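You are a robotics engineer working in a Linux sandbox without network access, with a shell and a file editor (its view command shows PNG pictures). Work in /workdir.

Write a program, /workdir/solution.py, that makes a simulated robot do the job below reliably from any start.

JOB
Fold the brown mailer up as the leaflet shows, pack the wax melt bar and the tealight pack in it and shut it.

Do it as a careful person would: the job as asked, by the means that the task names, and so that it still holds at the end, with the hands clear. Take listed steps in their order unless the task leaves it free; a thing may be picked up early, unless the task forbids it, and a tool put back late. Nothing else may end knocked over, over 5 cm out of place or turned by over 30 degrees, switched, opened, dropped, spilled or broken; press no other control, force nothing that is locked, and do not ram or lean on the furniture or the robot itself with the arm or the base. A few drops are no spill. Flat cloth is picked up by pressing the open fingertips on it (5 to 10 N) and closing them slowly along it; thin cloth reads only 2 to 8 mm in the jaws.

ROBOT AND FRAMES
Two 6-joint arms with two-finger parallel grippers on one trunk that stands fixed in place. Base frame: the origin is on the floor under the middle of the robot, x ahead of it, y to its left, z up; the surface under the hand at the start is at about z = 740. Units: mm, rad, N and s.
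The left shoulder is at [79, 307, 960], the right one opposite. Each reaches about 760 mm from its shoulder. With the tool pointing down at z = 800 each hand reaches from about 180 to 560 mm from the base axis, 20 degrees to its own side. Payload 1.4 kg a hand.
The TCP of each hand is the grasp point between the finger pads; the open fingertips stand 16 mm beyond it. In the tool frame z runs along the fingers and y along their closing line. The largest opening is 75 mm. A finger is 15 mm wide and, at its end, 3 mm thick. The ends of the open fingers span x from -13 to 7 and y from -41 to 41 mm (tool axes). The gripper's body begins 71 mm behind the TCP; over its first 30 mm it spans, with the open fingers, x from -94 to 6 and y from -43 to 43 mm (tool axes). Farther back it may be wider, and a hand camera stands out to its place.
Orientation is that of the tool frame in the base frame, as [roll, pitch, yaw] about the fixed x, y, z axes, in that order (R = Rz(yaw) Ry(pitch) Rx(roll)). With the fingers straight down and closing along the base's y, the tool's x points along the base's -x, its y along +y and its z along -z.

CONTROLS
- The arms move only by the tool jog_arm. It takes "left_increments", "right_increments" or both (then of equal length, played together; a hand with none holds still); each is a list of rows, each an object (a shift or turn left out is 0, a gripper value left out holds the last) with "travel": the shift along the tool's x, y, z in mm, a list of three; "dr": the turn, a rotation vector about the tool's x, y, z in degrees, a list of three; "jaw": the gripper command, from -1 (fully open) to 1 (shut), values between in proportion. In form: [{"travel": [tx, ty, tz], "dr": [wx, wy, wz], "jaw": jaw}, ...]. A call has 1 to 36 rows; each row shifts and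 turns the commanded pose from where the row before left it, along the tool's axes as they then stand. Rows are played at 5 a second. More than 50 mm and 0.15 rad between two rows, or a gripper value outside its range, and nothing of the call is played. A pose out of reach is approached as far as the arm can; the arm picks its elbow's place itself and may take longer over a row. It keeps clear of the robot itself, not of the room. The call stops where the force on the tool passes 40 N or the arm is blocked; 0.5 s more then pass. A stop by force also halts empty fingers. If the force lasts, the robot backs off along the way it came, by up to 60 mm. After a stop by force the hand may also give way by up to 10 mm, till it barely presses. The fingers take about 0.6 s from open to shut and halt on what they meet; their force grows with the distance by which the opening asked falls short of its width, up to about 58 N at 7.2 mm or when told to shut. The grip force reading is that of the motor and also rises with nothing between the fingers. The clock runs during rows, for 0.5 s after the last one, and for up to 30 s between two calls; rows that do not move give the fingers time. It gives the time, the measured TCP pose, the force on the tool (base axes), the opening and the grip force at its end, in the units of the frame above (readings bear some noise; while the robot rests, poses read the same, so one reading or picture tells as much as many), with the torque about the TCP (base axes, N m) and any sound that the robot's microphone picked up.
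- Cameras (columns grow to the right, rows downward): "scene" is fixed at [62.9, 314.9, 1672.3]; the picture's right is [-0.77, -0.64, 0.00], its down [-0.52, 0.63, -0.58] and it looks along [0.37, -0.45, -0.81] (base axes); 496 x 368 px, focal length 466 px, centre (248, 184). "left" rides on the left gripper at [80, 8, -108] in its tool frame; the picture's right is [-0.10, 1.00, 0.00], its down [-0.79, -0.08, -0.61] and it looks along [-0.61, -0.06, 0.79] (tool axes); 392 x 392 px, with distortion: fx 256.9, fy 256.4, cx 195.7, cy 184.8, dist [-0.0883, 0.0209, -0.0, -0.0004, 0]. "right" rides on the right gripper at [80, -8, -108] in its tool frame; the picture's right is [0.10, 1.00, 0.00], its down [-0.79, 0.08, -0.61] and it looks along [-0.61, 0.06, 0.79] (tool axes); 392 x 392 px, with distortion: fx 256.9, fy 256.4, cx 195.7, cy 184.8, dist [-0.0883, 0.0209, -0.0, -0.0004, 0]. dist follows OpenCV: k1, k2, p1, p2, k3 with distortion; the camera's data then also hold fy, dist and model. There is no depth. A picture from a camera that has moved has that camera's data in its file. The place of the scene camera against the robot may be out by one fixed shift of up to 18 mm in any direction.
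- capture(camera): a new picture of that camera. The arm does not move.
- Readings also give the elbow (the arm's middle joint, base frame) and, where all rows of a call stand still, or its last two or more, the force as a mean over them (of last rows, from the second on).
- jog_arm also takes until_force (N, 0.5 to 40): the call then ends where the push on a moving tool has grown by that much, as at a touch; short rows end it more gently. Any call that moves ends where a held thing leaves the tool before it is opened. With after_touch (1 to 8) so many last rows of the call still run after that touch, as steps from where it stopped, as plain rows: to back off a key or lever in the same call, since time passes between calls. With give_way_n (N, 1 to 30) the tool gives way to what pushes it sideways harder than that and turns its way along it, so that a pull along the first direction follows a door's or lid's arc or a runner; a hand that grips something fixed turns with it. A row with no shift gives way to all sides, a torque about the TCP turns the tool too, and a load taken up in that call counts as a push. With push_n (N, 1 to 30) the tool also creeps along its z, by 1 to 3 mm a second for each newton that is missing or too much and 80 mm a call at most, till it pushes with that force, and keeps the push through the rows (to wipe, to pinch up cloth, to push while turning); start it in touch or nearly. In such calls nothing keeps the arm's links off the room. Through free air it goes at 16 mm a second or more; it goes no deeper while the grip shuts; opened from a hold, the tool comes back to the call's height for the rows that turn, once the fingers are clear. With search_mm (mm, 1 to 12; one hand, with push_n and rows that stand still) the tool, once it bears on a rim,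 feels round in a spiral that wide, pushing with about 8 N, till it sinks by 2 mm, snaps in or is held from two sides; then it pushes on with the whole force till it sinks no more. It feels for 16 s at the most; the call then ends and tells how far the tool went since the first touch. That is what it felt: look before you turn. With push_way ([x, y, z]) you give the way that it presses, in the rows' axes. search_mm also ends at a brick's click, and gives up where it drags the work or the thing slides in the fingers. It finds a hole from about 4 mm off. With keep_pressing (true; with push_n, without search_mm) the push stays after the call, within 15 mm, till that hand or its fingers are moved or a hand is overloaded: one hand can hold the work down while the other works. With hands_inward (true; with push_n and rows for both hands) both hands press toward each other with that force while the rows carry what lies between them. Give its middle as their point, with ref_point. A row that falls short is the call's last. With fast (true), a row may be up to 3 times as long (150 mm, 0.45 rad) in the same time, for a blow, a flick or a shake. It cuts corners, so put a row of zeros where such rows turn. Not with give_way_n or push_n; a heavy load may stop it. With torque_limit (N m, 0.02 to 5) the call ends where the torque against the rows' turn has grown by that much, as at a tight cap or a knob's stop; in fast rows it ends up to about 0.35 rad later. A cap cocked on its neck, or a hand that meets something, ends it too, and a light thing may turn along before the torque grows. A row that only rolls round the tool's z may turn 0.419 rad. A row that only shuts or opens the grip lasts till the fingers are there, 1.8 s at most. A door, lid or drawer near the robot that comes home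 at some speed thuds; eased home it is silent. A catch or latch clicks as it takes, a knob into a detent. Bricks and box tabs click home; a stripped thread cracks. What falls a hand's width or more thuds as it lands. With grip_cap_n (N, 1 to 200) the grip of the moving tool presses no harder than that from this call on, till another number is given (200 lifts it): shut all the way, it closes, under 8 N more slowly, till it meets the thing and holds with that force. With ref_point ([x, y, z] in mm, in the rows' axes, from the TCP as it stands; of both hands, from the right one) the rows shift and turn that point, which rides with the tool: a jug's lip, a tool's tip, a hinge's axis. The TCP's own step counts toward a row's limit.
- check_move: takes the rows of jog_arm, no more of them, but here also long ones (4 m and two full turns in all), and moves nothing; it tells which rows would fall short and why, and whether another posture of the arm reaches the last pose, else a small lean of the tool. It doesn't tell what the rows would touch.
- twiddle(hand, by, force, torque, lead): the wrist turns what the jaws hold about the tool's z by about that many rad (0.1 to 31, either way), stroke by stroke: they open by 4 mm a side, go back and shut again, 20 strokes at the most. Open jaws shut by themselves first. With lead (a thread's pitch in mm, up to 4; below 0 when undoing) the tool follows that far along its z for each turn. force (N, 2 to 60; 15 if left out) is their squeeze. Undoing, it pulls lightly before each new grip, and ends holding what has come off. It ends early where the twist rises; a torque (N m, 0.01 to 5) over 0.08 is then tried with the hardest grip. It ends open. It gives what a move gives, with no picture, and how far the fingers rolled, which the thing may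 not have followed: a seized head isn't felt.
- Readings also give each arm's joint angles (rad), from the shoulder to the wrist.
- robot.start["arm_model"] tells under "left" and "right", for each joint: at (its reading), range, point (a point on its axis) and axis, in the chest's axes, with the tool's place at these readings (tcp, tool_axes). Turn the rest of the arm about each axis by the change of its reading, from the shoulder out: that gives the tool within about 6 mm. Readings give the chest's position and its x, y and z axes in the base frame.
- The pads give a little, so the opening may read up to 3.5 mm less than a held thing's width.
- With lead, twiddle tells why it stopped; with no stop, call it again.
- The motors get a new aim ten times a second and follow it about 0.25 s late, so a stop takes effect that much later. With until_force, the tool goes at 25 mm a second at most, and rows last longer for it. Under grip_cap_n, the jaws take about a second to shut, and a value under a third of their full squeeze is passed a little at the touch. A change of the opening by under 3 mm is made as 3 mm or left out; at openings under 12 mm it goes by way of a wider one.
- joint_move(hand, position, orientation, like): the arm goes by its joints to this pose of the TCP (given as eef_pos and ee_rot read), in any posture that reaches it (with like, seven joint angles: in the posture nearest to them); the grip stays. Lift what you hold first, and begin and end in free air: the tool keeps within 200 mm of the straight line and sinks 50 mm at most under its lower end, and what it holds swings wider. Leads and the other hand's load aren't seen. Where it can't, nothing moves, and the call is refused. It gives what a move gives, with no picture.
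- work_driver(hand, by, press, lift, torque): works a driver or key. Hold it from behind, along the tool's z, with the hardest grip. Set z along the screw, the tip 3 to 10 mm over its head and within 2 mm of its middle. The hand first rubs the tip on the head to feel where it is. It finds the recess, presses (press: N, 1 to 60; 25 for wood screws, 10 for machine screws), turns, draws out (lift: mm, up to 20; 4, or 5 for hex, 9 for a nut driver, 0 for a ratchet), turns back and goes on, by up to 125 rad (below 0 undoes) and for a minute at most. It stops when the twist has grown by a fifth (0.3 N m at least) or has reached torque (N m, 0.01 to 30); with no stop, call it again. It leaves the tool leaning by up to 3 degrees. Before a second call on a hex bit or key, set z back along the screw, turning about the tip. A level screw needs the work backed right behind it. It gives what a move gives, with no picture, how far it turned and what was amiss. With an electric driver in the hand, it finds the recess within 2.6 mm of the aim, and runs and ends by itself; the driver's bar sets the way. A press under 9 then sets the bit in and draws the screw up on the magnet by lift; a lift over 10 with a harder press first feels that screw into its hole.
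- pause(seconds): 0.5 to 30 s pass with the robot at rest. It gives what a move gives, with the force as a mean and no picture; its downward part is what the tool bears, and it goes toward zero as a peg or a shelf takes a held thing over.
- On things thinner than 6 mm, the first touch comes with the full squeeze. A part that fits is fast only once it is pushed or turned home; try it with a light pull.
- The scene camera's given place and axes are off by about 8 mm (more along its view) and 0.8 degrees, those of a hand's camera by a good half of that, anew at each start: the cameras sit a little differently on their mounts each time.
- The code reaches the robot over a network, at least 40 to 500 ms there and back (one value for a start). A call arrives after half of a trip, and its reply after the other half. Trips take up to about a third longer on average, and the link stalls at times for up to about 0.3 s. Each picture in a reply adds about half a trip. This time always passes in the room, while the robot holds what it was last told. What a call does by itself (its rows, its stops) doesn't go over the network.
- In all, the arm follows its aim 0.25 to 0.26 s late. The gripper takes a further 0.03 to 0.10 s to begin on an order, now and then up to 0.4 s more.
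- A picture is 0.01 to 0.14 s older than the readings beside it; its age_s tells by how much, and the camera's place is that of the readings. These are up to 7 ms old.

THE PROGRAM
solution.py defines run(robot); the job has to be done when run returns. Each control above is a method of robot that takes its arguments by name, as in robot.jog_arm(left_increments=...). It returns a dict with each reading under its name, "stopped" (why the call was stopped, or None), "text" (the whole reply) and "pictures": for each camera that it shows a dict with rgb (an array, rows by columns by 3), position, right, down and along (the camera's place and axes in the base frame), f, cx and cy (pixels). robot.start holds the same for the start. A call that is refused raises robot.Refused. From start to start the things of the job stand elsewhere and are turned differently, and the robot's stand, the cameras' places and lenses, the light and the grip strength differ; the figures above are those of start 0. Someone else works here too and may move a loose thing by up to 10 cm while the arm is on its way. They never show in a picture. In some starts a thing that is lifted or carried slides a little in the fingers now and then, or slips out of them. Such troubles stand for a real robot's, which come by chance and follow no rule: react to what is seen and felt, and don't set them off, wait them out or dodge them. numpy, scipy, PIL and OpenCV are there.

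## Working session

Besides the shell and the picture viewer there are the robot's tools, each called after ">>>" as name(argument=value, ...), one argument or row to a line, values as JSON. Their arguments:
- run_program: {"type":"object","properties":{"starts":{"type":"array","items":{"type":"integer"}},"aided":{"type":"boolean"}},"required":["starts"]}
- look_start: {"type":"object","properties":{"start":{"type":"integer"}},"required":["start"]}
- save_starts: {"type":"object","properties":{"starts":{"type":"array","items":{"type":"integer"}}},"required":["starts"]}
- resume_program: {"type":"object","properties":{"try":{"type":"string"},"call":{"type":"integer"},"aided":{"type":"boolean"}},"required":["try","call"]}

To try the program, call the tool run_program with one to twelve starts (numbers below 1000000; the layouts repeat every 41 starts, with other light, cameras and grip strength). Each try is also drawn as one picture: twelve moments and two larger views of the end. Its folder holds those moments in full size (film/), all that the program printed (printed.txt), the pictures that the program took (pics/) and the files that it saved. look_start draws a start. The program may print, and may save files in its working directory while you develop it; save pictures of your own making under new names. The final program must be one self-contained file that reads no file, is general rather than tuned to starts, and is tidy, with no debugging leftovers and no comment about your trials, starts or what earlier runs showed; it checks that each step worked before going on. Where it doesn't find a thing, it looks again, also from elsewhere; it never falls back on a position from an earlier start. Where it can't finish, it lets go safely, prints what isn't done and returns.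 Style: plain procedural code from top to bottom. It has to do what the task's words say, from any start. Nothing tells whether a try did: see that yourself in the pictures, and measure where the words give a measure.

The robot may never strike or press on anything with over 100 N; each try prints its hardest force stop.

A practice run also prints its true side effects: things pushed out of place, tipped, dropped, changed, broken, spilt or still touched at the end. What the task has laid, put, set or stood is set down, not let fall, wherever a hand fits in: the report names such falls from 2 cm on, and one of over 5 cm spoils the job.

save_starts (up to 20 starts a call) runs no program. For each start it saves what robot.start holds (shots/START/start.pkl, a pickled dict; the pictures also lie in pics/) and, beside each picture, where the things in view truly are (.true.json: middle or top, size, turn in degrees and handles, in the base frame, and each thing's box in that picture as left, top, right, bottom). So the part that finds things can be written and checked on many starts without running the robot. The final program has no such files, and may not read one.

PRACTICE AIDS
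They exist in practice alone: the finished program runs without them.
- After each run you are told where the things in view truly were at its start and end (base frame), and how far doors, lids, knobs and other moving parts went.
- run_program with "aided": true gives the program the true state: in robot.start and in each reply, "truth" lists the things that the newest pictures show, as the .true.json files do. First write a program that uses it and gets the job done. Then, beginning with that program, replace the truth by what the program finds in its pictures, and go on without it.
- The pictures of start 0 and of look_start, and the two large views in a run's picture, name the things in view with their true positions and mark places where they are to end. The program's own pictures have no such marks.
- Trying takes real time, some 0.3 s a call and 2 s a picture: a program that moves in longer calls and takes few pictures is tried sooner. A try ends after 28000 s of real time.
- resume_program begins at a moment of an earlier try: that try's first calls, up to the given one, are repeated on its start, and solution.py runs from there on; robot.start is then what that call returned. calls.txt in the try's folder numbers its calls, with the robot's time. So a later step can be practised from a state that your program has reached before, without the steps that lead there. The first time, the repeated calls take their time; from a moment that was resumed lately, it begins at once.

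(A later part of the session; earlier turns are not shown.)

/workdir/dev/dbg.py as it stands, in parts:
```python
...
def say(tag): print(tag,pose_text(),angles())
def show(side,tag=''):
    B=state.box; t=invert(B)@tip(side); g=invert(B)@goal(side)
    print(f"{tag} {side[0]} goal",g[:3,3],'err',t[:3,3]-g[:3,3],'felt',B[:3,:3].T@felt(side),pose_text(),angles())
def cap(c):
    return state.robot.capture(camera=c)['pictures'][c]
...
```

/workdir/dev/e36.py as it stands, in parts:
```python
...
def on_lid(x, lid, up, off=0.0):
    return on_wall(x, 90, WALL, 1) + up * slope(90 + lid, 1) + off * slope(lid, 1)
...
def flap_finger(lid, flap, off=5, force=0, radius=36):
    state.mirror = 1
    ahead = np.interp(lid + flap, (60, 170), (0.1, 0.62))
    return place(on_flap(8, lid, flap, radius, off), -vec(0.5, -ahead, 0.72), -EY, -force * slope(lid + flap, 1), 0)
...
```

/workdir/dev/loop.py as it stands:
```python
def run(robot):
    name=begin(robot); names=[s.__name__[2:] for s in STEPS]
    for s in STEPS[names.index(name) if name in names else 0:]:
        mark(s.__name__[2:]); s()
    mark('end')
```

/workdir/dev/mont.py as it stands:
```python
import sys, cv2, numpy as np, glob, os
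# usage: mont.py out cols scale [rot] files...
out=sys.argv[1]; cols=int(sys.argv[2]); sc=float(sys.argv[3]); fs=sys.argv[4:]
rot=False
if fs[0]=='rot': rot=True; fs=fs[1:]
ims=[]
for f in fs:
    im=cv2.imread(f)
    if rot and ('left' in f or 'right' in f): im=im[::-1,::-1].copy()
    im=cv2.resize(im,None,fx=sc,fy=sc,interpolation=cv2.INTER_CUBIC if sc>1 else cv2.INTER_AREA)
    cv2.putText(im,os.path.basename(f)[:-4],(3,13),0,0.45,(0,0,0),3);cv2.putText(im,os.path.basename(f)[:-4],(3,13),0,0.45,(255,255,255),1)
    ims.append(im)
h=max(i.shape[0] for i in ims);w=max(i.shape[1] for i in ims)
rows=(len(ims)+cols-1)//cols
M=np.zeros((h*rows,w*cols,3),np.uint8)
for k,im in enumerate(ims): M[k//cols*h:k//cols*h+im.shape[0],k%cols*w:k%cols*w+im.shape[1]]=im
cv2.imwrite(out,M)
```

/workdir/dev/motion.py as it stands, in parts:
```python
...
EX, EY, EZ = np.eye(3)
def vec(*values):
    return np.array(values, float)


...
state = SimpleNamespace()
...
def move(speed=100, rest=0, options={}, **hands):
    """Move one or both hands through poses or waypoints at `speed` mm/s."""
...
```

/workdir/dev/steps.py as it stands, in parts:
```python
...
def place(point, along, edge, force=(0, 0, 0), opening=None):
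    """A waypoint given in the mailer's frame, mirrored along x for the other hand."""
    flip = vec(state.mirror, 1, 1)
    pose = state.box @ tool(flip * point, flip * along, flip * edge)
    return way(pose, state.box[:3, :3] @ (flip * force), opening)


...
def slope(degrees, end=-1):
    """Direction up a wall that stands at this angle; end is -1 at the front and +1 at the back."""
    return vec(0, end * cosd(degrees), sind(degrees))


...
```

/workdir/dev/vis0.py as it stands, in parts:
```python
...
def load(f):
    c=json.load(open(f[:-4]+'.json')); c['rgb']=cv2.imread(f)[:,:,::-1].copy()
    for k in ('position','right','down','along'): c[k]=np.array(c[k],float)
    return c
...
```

View /workdir/v/m.png

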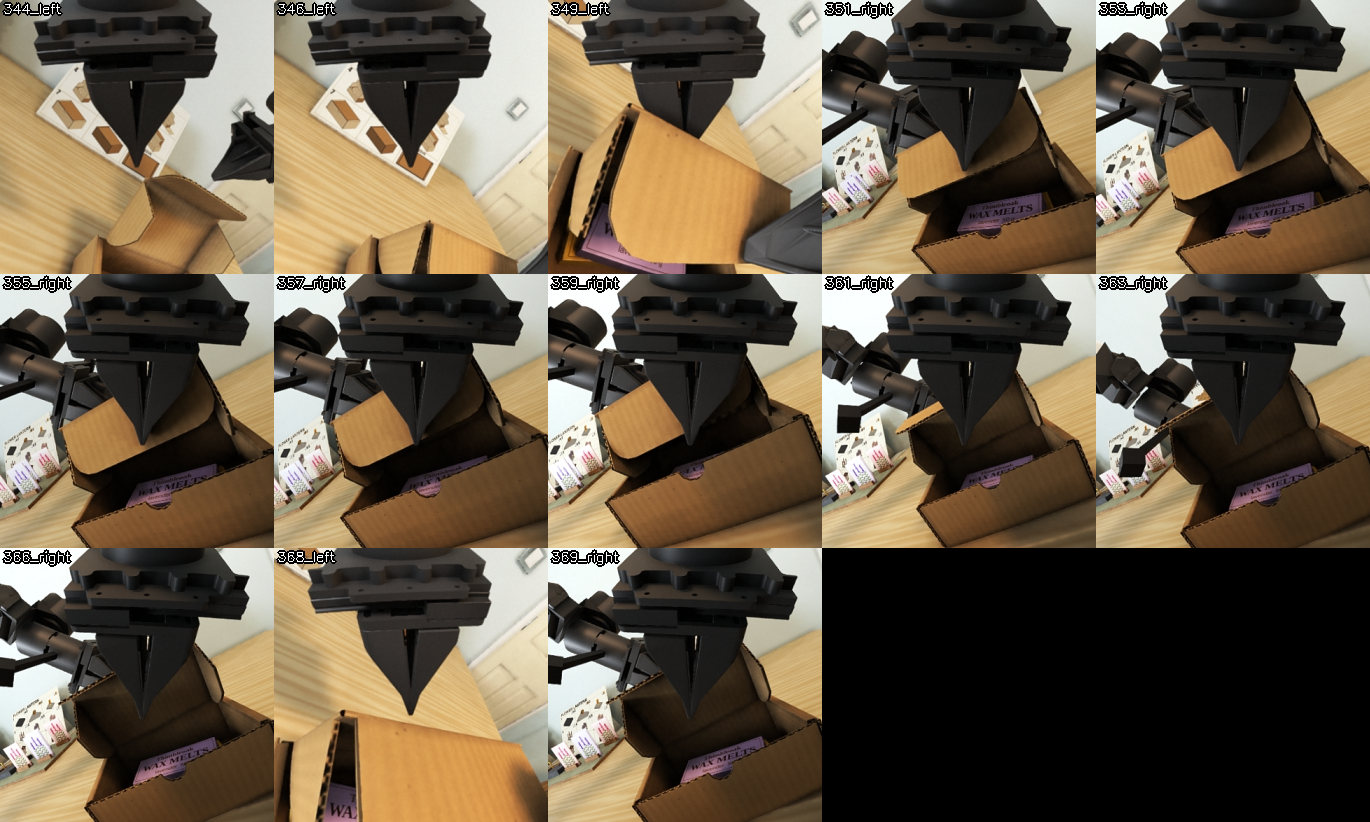

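```bash
cd /workdir/dev; cat > e37.py <<'E'
def lid_pusher(lid, up=78, off=7, force=0):
    state.mirror = -1
    return place(on_lid(12, lid, up, off), -vec(0.62, -0.05, 0.75), -EY, -force * slope(lid, 1), 0)
def s_tuck():
    move(speed=100,left=[lid_pusher(22,off=40),lid_pusher(22,off=14)]); move(speed=40,left=lid_pusher(24)); show('left','on lid')
    for a,b,F in ((35,100,2.5),(43,112,3),(50,117,3.3),(57,117,3.6),(65,113,4)):
        move(speed=40,left=lid_pusher(a,force=F),right=flap_finger(a,b,force=(b-60)/20,radius=min(36,36-(a-50)))); cap('right'); show('left',str((a,b))); show('right')
    move(speed=60,left=lid_pusher(70,force=4),right=[flap_finger(65,113,25,radius=15),flap_finger(63,115,70,radius=-10)]); cap('right'); show('left','off')
    move(speed=40,rest=3,left=[lid_pusher(a,u,force=F) for a,u,F in ((78,78,5),(85,78,6),(91,78,10))]); cap('right'); show('left','pressed')
    move(speed=40,left=[lid_pusher(90),lid_pusher(90,off=60)]); cap('right'); show('left','free')
    state.robot.pause(seconds=10); cap('left'); say('later')
STEPS=[s_end,s_tuck]
E
./b.sh -r 078 tuck motion.py dbg.py steps.py main.py e36.py e37.py loop.py
```

```text
resume 078_start35 call 292
```

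>>> resume_program(
  try="078_start35",
  call=292,
  aided=true,
)

```text
start 35: the program ran to its end; ended at 601 s after 20 calls; force stops 0; side effects: none; picture: runs/079_start35/film.png
truly, at the start (base frame, mm): brown mailer middle [486.0, 11.0, 741.0], turned -92.0 degrees; wax melt bar middle [470.0, 294.0, 749.0], turned -107.0 degrees; brown mailer inside top [490.0, 10.0, 743.0], turned -92.0 degrees; tealight pack middle [482.0, -339.0, 749.0], turned -95.0 degrees; brown mailer left front ear middle [407.0, 120.0, 741.0], turned to -0.0 degrees (shut 90.0, open 0.0); brown mailer front wall middle [403.0, 13.0, 741.0], turned to 0.0 degrees (shut 90.0, open 0.0); brown mailer left outer wall middle [489.0, 130.0, 741.0], turned to -0.0 degrees (shut 90.0, open 0.0); brown mailer left wall top middle [490.0, 165.0, 741.0], turned to -0.0 degrees (shut 90.0, open 0.0); brown mailer left inner wall middle [491.0, 199.0, 741.0], turned to -0.0 degrees (shut 90.0, open 0.0); brown mailer right front ear middle [401.0, -95.0, 741.0], turned to -0.0 degrees (shut 90.0, open 0.0); brown mailer left back ear middle [570.0, 116.0, 741.0], turned to 0.0 degrees (shut 90.0, open 0.0); brown mailer back wall middle [569.0, 8.0, 741.0], turned to -0.0 degrees (shut 90.0, open 0.0); brown mailer right outer wall middle [482.0, -109.0, 741.0], turned to -0.0 degrees (shut 90.0, open 0.0); brown mailer right wall top middle [481.0, -144.0, 741.0], turned to -0.0 degrees (shut 90.0, open 0.0); brown mailer right back ear middle [564.0, -99.0, 741.0], turned to 0.0 degrees (shut 90.0, open 0.0); brown mailer right inner wall middle [480.0, -178.0, 741.0], turned to -0.0 degrees (shut 90.0, open 0.0)
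truly, at the end (base frame, mm): brown mailer middle [413.0, -48.0, 741.0], turned -81.0 degrees; brown mailer lid middle [413.0, -47.0, 802.0], turned to 91.5 degrees (shut 90.0, open 0.0); brown mailer left wall top middle [400.0, 37.0, 805.0], turned to 80.3 degrees (shut 90.0, open 0.0); brown mailer front wall middle [361.0, -55.0, 773.0], turned to 89.2 degrees (shut 90.0, open 0.0); brown mailer tuck flap middle [364.0, -55.0, 772.0], turned to 88.1 degrees (shut 90.0, open 0.0); brown mailer left lid wing middle [403.0, 27.0, 779.0], turned to 94.0 degrees (shut 90.0, open 0.0); brown mailer left inner wall middle [400.0, 33.0, 775.0], turned to 99.0 degrees (shut 90.0, open 0.0); brown mailer left front ear middle [371.0, 32.0, 772.0], turned to 89.5 degrees (shut 90.0, open 0.0); brown mailer left outer wall middle [399.0, 40.0, 773.0], turned to 89.6 degrees (shut 90.0, open 0.0); brown mailer right wall top middle [425.0, -132.0, 805.0], turned to 79.9 degrees (shut 90.0, open 0.0); brown mailer back wall middle [463.0, -40.0, 773.0], turned to 91.2 degrees (shut 90.0, open 0.0); brown mailer right inner wall middle [425.0, -128.0, 775.0], turned to 99.3 degrees (shut 90.0, open 0.0); brown mailer right outer wall middle [426.0, -135.0, 773.0], turned to 89.6 degrees (shut 90.0, open 0.0)
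truly, parts that move: brown mailer left front ear turns from 90 (shut) to 0 (open) degrees: -0 at the start, -0 to 89.5 on the way, 89.5 at the end; brown mailer front wall turns from 90 (shut) to 0 (open) degrees: 0 at the start, 0 to 89.5 on the way, 89.2 at the end; brown mailer left outer wall turns from 90 (shut) to 0 (open) degrees: -0 at the start, -0 to 89.6 on the way, 89.6 at the end; brown mailer left wall top turns from 90 (shut) to 0 (open) degrees: -0 at the start, -0 to 80.3 on the way, 80.3 at the end; brown mailer left inner wall turns from 90 (shut) to 0 (open) degrees: -0 at the start, -0 to 99 on the way, 99 at the end; brown mailer right front ear turns from 90 (shut) to 0 (open) degrees: -0 at the start, -0 to 89.5 on the way, 89.5 at the end; brown mailer left back ear turns from 90 (shut) to 0 (open) degrees: 0 at the start, 0 to 0 on the way, 0 at the end; brown mailer back wall turns from 90 (shut) to 0 (open) degrees: -0 at the start, -0 to 91.2 on the way, 91.2 at the end
on lid l goal [-12.   26.2 138.6] err [ 1.7  3.  -1.8] felt [ 0.9  0.1 -1.3] [412 -53 741 y-89 t0] bw=91 fw=90 lbe=90 lfe=90 liw=99 llw=94 low=90 lt=80 l=21 rbe=90 rfe=90 riw=99 rlw=94 row=90 rt=80 tf=95
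(35, 100) l goal [-12.   12.5 132.4] err [ 1.   3.  -0.4] felt [ 0.3 -2.5 -2.2] [409 -52 741 y-87 t0] l=30 tf=101
 r goal [  8.  -34.6 124.2] err [ 0.4 -5.3 -4.6] felt [-3.7  4.8 -6.8] [409 -52 741 y-87 t0] 
(43, 112) l goal [-12.    3.4 126.3] err [ 1.   2.9 -0.8] felt [ 0.7 -2.5 -3.3] [409 -52 741 y-87 t0] l=38 tf=109
 r goal [  8.  -36.2 106.8] err [ 0.6 -5.5 -4. ] felt [-5.4  7.6 -8.5] [409 -52 741 y-87 t0] 
(50, 117) l goal [-12.   -3.8 120. ] err [ 0.9 -0.5 -3.4] felt [ 0.  -2.1 -2.7] [409 -52 741 y-87 t0] l=48 tf=118
 r goal [  8.  -37.8  94.6] err [-1.1 -1.4 -0.9] felt [-5.3  7.9 -8.4] [409 -52 741 y-87 t0] 
(57, 117) l goal [-12.  -10.1 112.9] err [-0.4  0.6 -4. ] felt [ 1.2 -1.7 -4. ] [418 -52 741 y-84 t0] l=59 tf=107
 r goal [  8.  -40.   90.4] err [-2.1 -1.7  0.5] felt [-4.   7.2 -6.3] [418 -52 741 y-84 t0] 
(65, 113) l goal [-12.  -16.2 103.8] err [-2.1 -2.6 -7. ] felt [ 0.8 -1.4 -3.9] [420 -51 741 y-83 t0] l=69 tf=104
 r goal [  8.  -44.5  85.8] err [-0.8  4.9  3.3] felt [-4.3  6.3 -6.1] [420 -51 741 y-83 t0] 
off l goal [-12.  -19.4  97.8] err [ -3.1  -8.5 -10.2] felt [ 0.  -0.6 -2.9] [414 -49 741 y-81 t0] l=75 tf=102
pressed l goal [-12.  -26.6  70.1] err [-7.5 -6.1 -9.6] felt [  2.2   0.8 -11. ] [413 -48 741 y-81 t0] l=92 tf=88
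free l goal [-12.  -26.5 124.5] err [-0.2 -1.3 -3. ] felt [-1.1 -0.6  1. ] [413 -48 741 y-81 t0] 
later [413 -48 741 y-81 t0]
```

```bash
cd /workdir/dev; python3 mont.py ../v/m.png 5 0.7 rot $(ls ../runs/079*/pics/*.png | tail -9)
```

```text
(no output)
```

View /workdir/v/m.png

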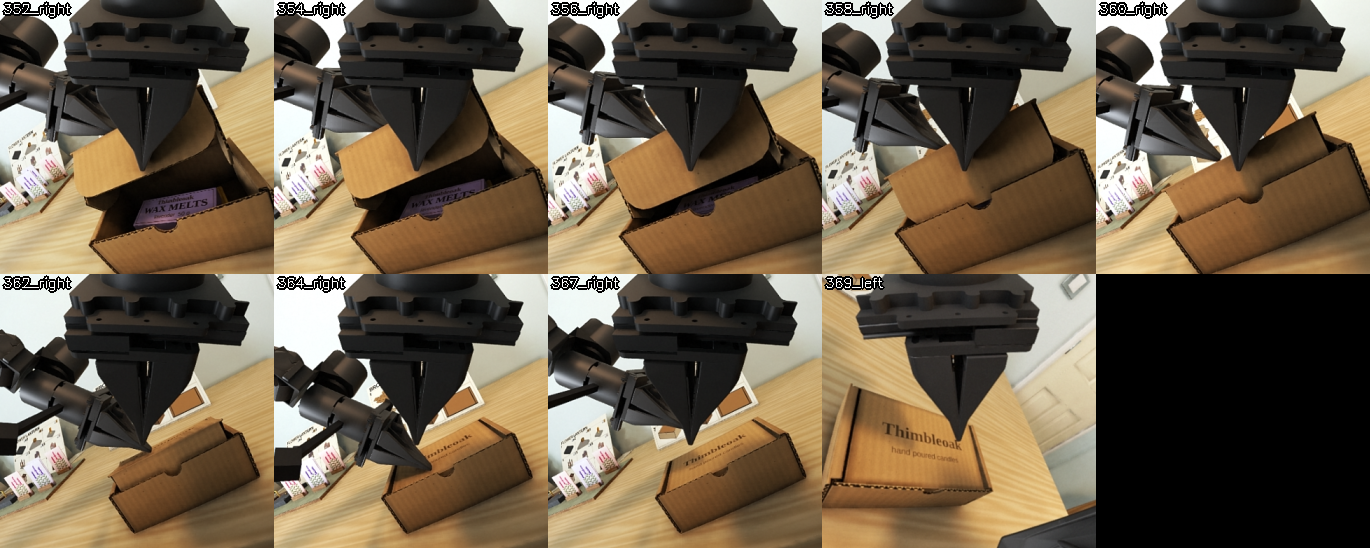

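```bash
cd /workdir/dev; cat > v1.py <<'E'
import cv2,numpy as np,glob
rows=[]
fs=['../shots/%d/pics/000_%s.png'%(n,c) for n,c in ((1,'scene'),(7,'scene'),(12,'scene'),(20,'scene'),(27,'scene'))]
fs=[sorted(glob.glob('../shots/%d/pics/*scene.png'%n))[0] for n in (1,7,12,20,27)]
def two(f):
    im=cv2.imread(f); x=cv2.GaussianBlur(im.astype(np.float32),(0,0),0.8)+4
    c=np.log(x[...,2]/x[...,1])
    m=cv2.applyColorMap(np.clip(c/0.55*255,0,255).astype(np.uint8),cv2.COLORMAP_TURBO)
    return cv2.resize(np.vstack([im,m]),(330,int(330*2*im.shape[0]/im.shape[1])),interpolation=cv2.INTER_AREA)
a=np.hstack([two(f) for f in fs])
p=sorted(glob.glob('../runs/058*/pics/*left.png')+glob.glob('../runs/058*/pics/*right.png')); print(len(p))
b=np.hstack([two(f) for f in p[2::max(1,len(p)//5)][:5]])
cv2.imwrite('../v/m.png',np.vstack([a,b]))
E
python3 v1.py; ls ../shots/1 ../shots/1/pics; ls ../runs/058*/pics | head -8; ls ../runs/058*
```

```text
30
../shots/1:
pics
start.pkl

../shots/1/pics:
000_left.json
000_left.png
000_left.true.json
000_right.json
000_right.png
000_right.true.json
000_scene.json
000_scene.png
000_scene.true.json
125_right.json
125_right.png
135_left.json
135_left.png
136_right.json
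136_right.png
142_right.json
142_right.png
calls.txt
film
film.png
marks.pkl
pics
printed.txt
solution.py
```

View /workdir/v/m.png

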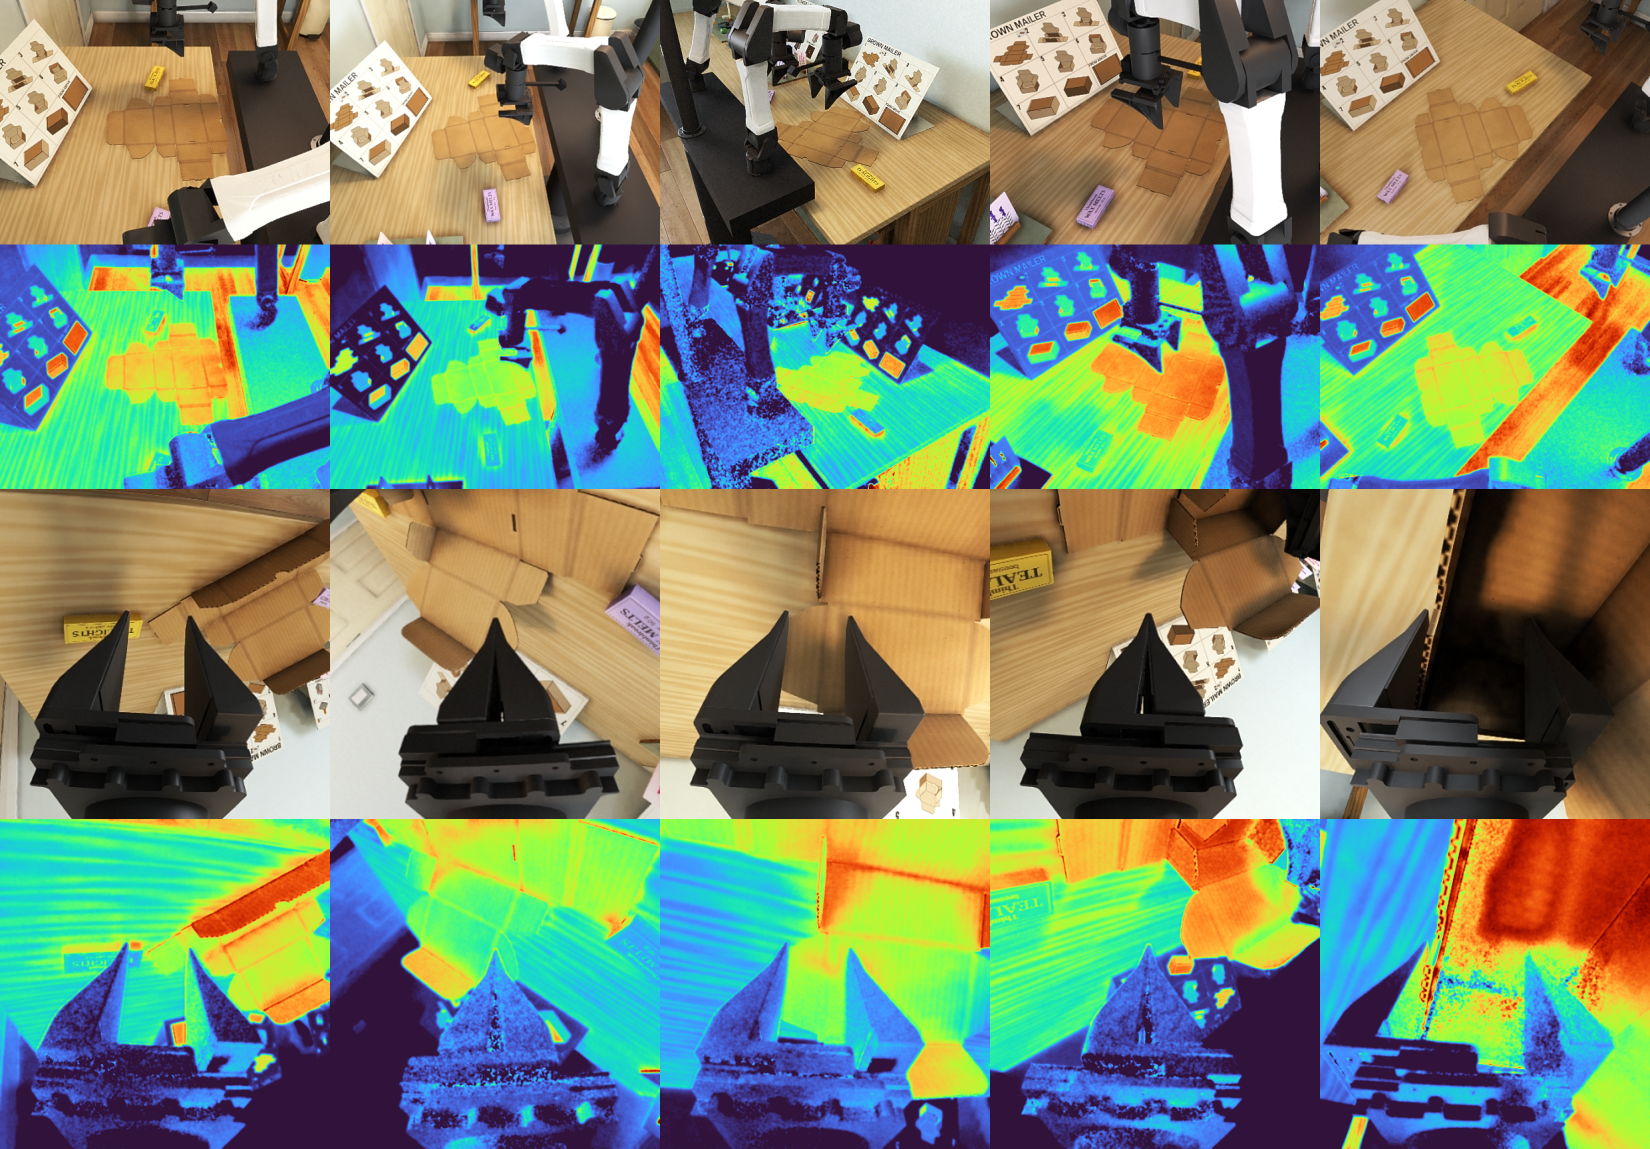

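```bash
cd /workdir/dev; cat > v2.py <<'E'
import json,glob,numpy as np
for n in range(40):
    T={}
    for f in glob.glob('../shots/%d/pics/*.true.json'%n):
        d=json.load(open(f))
        for t in (d if isinstance(d,list) else d['things']): T[t['name']]=t
    g=lambda k:('%4.0f %4.0f %4.0f'%(*T[k]['centre'][:2],T[k]['yaw'])) if k in T else '    -    -    -'
    print(n,g('brown mailer'),'|',g('wax melt bar'),'|',g('tealight pack'),'|',g('lavender pane'),'|',g('heather pane'),'|',g('mailer leaflet'))
print(T['brown mailer']); print([k for k in T if 'mailer' not in k])
E
python3 v2.py
```

```text
0  413  -96  -75 |  420  176  -83 |  465 -420  -99 |  603  370  -90 |  603  495  -90 |     -    -    -
1  310 -194  -85 |  412  173 -110 |  425 -410 -106 |  553  370  -90 |  553  495  -90 |     -    -    -
2  287 -116 -115 |  368  229  -93 |  355 -368  -83 |     -    -    - |     -    -    - |     -    -    -
3  396  -69 -105 |  384  268 -115 |  397 -419  -85 |     -    -    - |     -    -    - |     -    -    -
4  423  -18 -112 |  430  238 -112 |  419 -413  -92 |     -    -    - |     -    -    - |     -    -    -
5  478    6  -63 |  496  259  -80 |  471 -382  -72 |  653  420  -90 |  653  545  -90 |     -    -    -
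6  393  -81  -98 |  472  248  -64 |  449 -391  -88 |     -    -    - |     -    -    - |     -    -    -
7  336  -43  -77 |  386  268  -85 |  418 -358 -127 |     -    -    - |     -    -    - |     -    -    -
8  450  124  -66 |  454  403  -87 |  427 -265  -88 |     -    -    - |     -    -    - |     -    -    -
9  360  -29  -89 |  401  260  -82 |  421 -362  -75 |     -    -    - |     -    -    - |     -    -    -
10  452  112  -62 |  474  361  -99 |  438 -280  -98 |  603  520  -90 |  603  645  -90 |     -    -    -
11  313 -119 -126 |  361  231 -115 |  377 -415  -91 |     -    -    - |     -    -    - |     -    -    -
12  361 -154  -60 |  349  264 -127 |  375 -413  -87 |     -    -    - |     -    -    - |     -    -    -
13  363  -36 -131 |  414  246  -91 |  379 -358  -68 |     -    -    - |     -    -    - |     -    -    -
14  471   59 -114 |  489  319 -102 |  502 -295  -74 |     -    -    - |     -    -    - |     -    -    -
15  329   17  -92 |  365  366 -104 |  350 -312  -74 |     -    -    - |     -    -    - |     -    -    -
16  447  -92  -76 |  430  258  -83 |  428 -404  -77 |     -    -    - |     -    -    - |     -    -    -
17  422   88 -120 |  400  350 -104 |  404 -252  -65 |  553  520  -90 |  553  645  -90 |     -    -    -
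18  410  -32 -120 |  465  289 -111 |  462 -363  -89 |     -    -    - |     -    -    - |     -    -    -
19  368    9  -53 |  342  278  -94 |  371 -387  -97 |     -    -    - |     -    -    - |     -    -    -
20  351  -59  -84 |  424  264  -85 |  427 -384  -90 |     -    -    - |     -    -    - |     -    -    -
21  488 -109 -102 |  520  213 -100 |  483 -423 -128 |     -    -    - |     -    -    - |     -    -    -
22  454  -30 -113 |  447  361 -112 |  441 -310  -71 |     -    -    - |     -    -    - |     -    -    -
23  364  -71  -54 |  387  266 -103 |  423 -386 -104 |     -    -    - |     -    -    - |     -    -    -
24  402   56 -108 |  466  329 -111 |  423 -340  -82 |  603  470  -90 |     -    -    - |     -    -    -
25  309 -109 -101 |  330  231 -105 |  375 -389 -112 |     -    -    - |     -    -    - |     -    -    -
26  397 -144  -41 |  391  209  -96 |  392 -364  -92 |     -    -    - |     -    -    - |     -    -    -
27  507   88  149 |  525  331  -79 |  480 -256 -101 |  653  520  -90 |     -    -    - |     -    -    -
28  516 -117   34 |  498  240  -90 |  498 -380  -90 |     -    -    - |     -    -    - |     -    -    -
29  351  -42  -87 |  404  312  -67 |  380 -339  -90 |     -    -    - |     -    -    - |     -    -    -
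30  433   34  -96 |  464  330  -69 |  476 -328  -64 |     -    -    - |     -    -    - |     -    -    -
31  368  -88  -89 |  387  236 -100 |  407 -413 -103 |     -    -    - |     -    -    - |     -    -    -
32  334  -18 -151 |  329  240  -50 |  338 -366  -66 |     -    -    - |     -    -    - |     -    -    -
33  388  111 -120 |  407  372  -93 |  391 -307 -114 |  673  645  -90 |  673  520  -90 |     -    -    -
34  362 -123   -9 |  370  265 -115 |  404 -362  -70 |     -    -    - |     -    -    - |     -    -    -
35  486   11  -92 |  470  294 -107 |  482 -339  -95 |     -    -    - |     -    -    - |     -    -    -
36  336  -32 -129 |  372  253  -95 |  408 -414  -91 |     -    -    - |     -    -    - |     -    -    -
37  418   85 -105 |  419  374  -96 |  405 -258  -86 |     -    -    - |     -    -    - |     -    -    -
38  361  -83  -50 |  351  295 -118 |  347 -339  -91 |     -    -    - |     -    -    - |     -    -    -
39  378  -16 -104 |  426  281  -92 |  371 -345 -121 |     -    -    - |     -    -    - |     -    -    -
{'name': 'brown mailer', 'centre': [378.0, -16.0, 741.0], 'size': [176.0, 103.0, 3.0], 'yaw': -104.0, 'tilt': 0, 'foot_top_z': [740.0, 743.0], 'box': [95, 95, 212, 170]}
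['wax melt bar', 'tealight pack']
```

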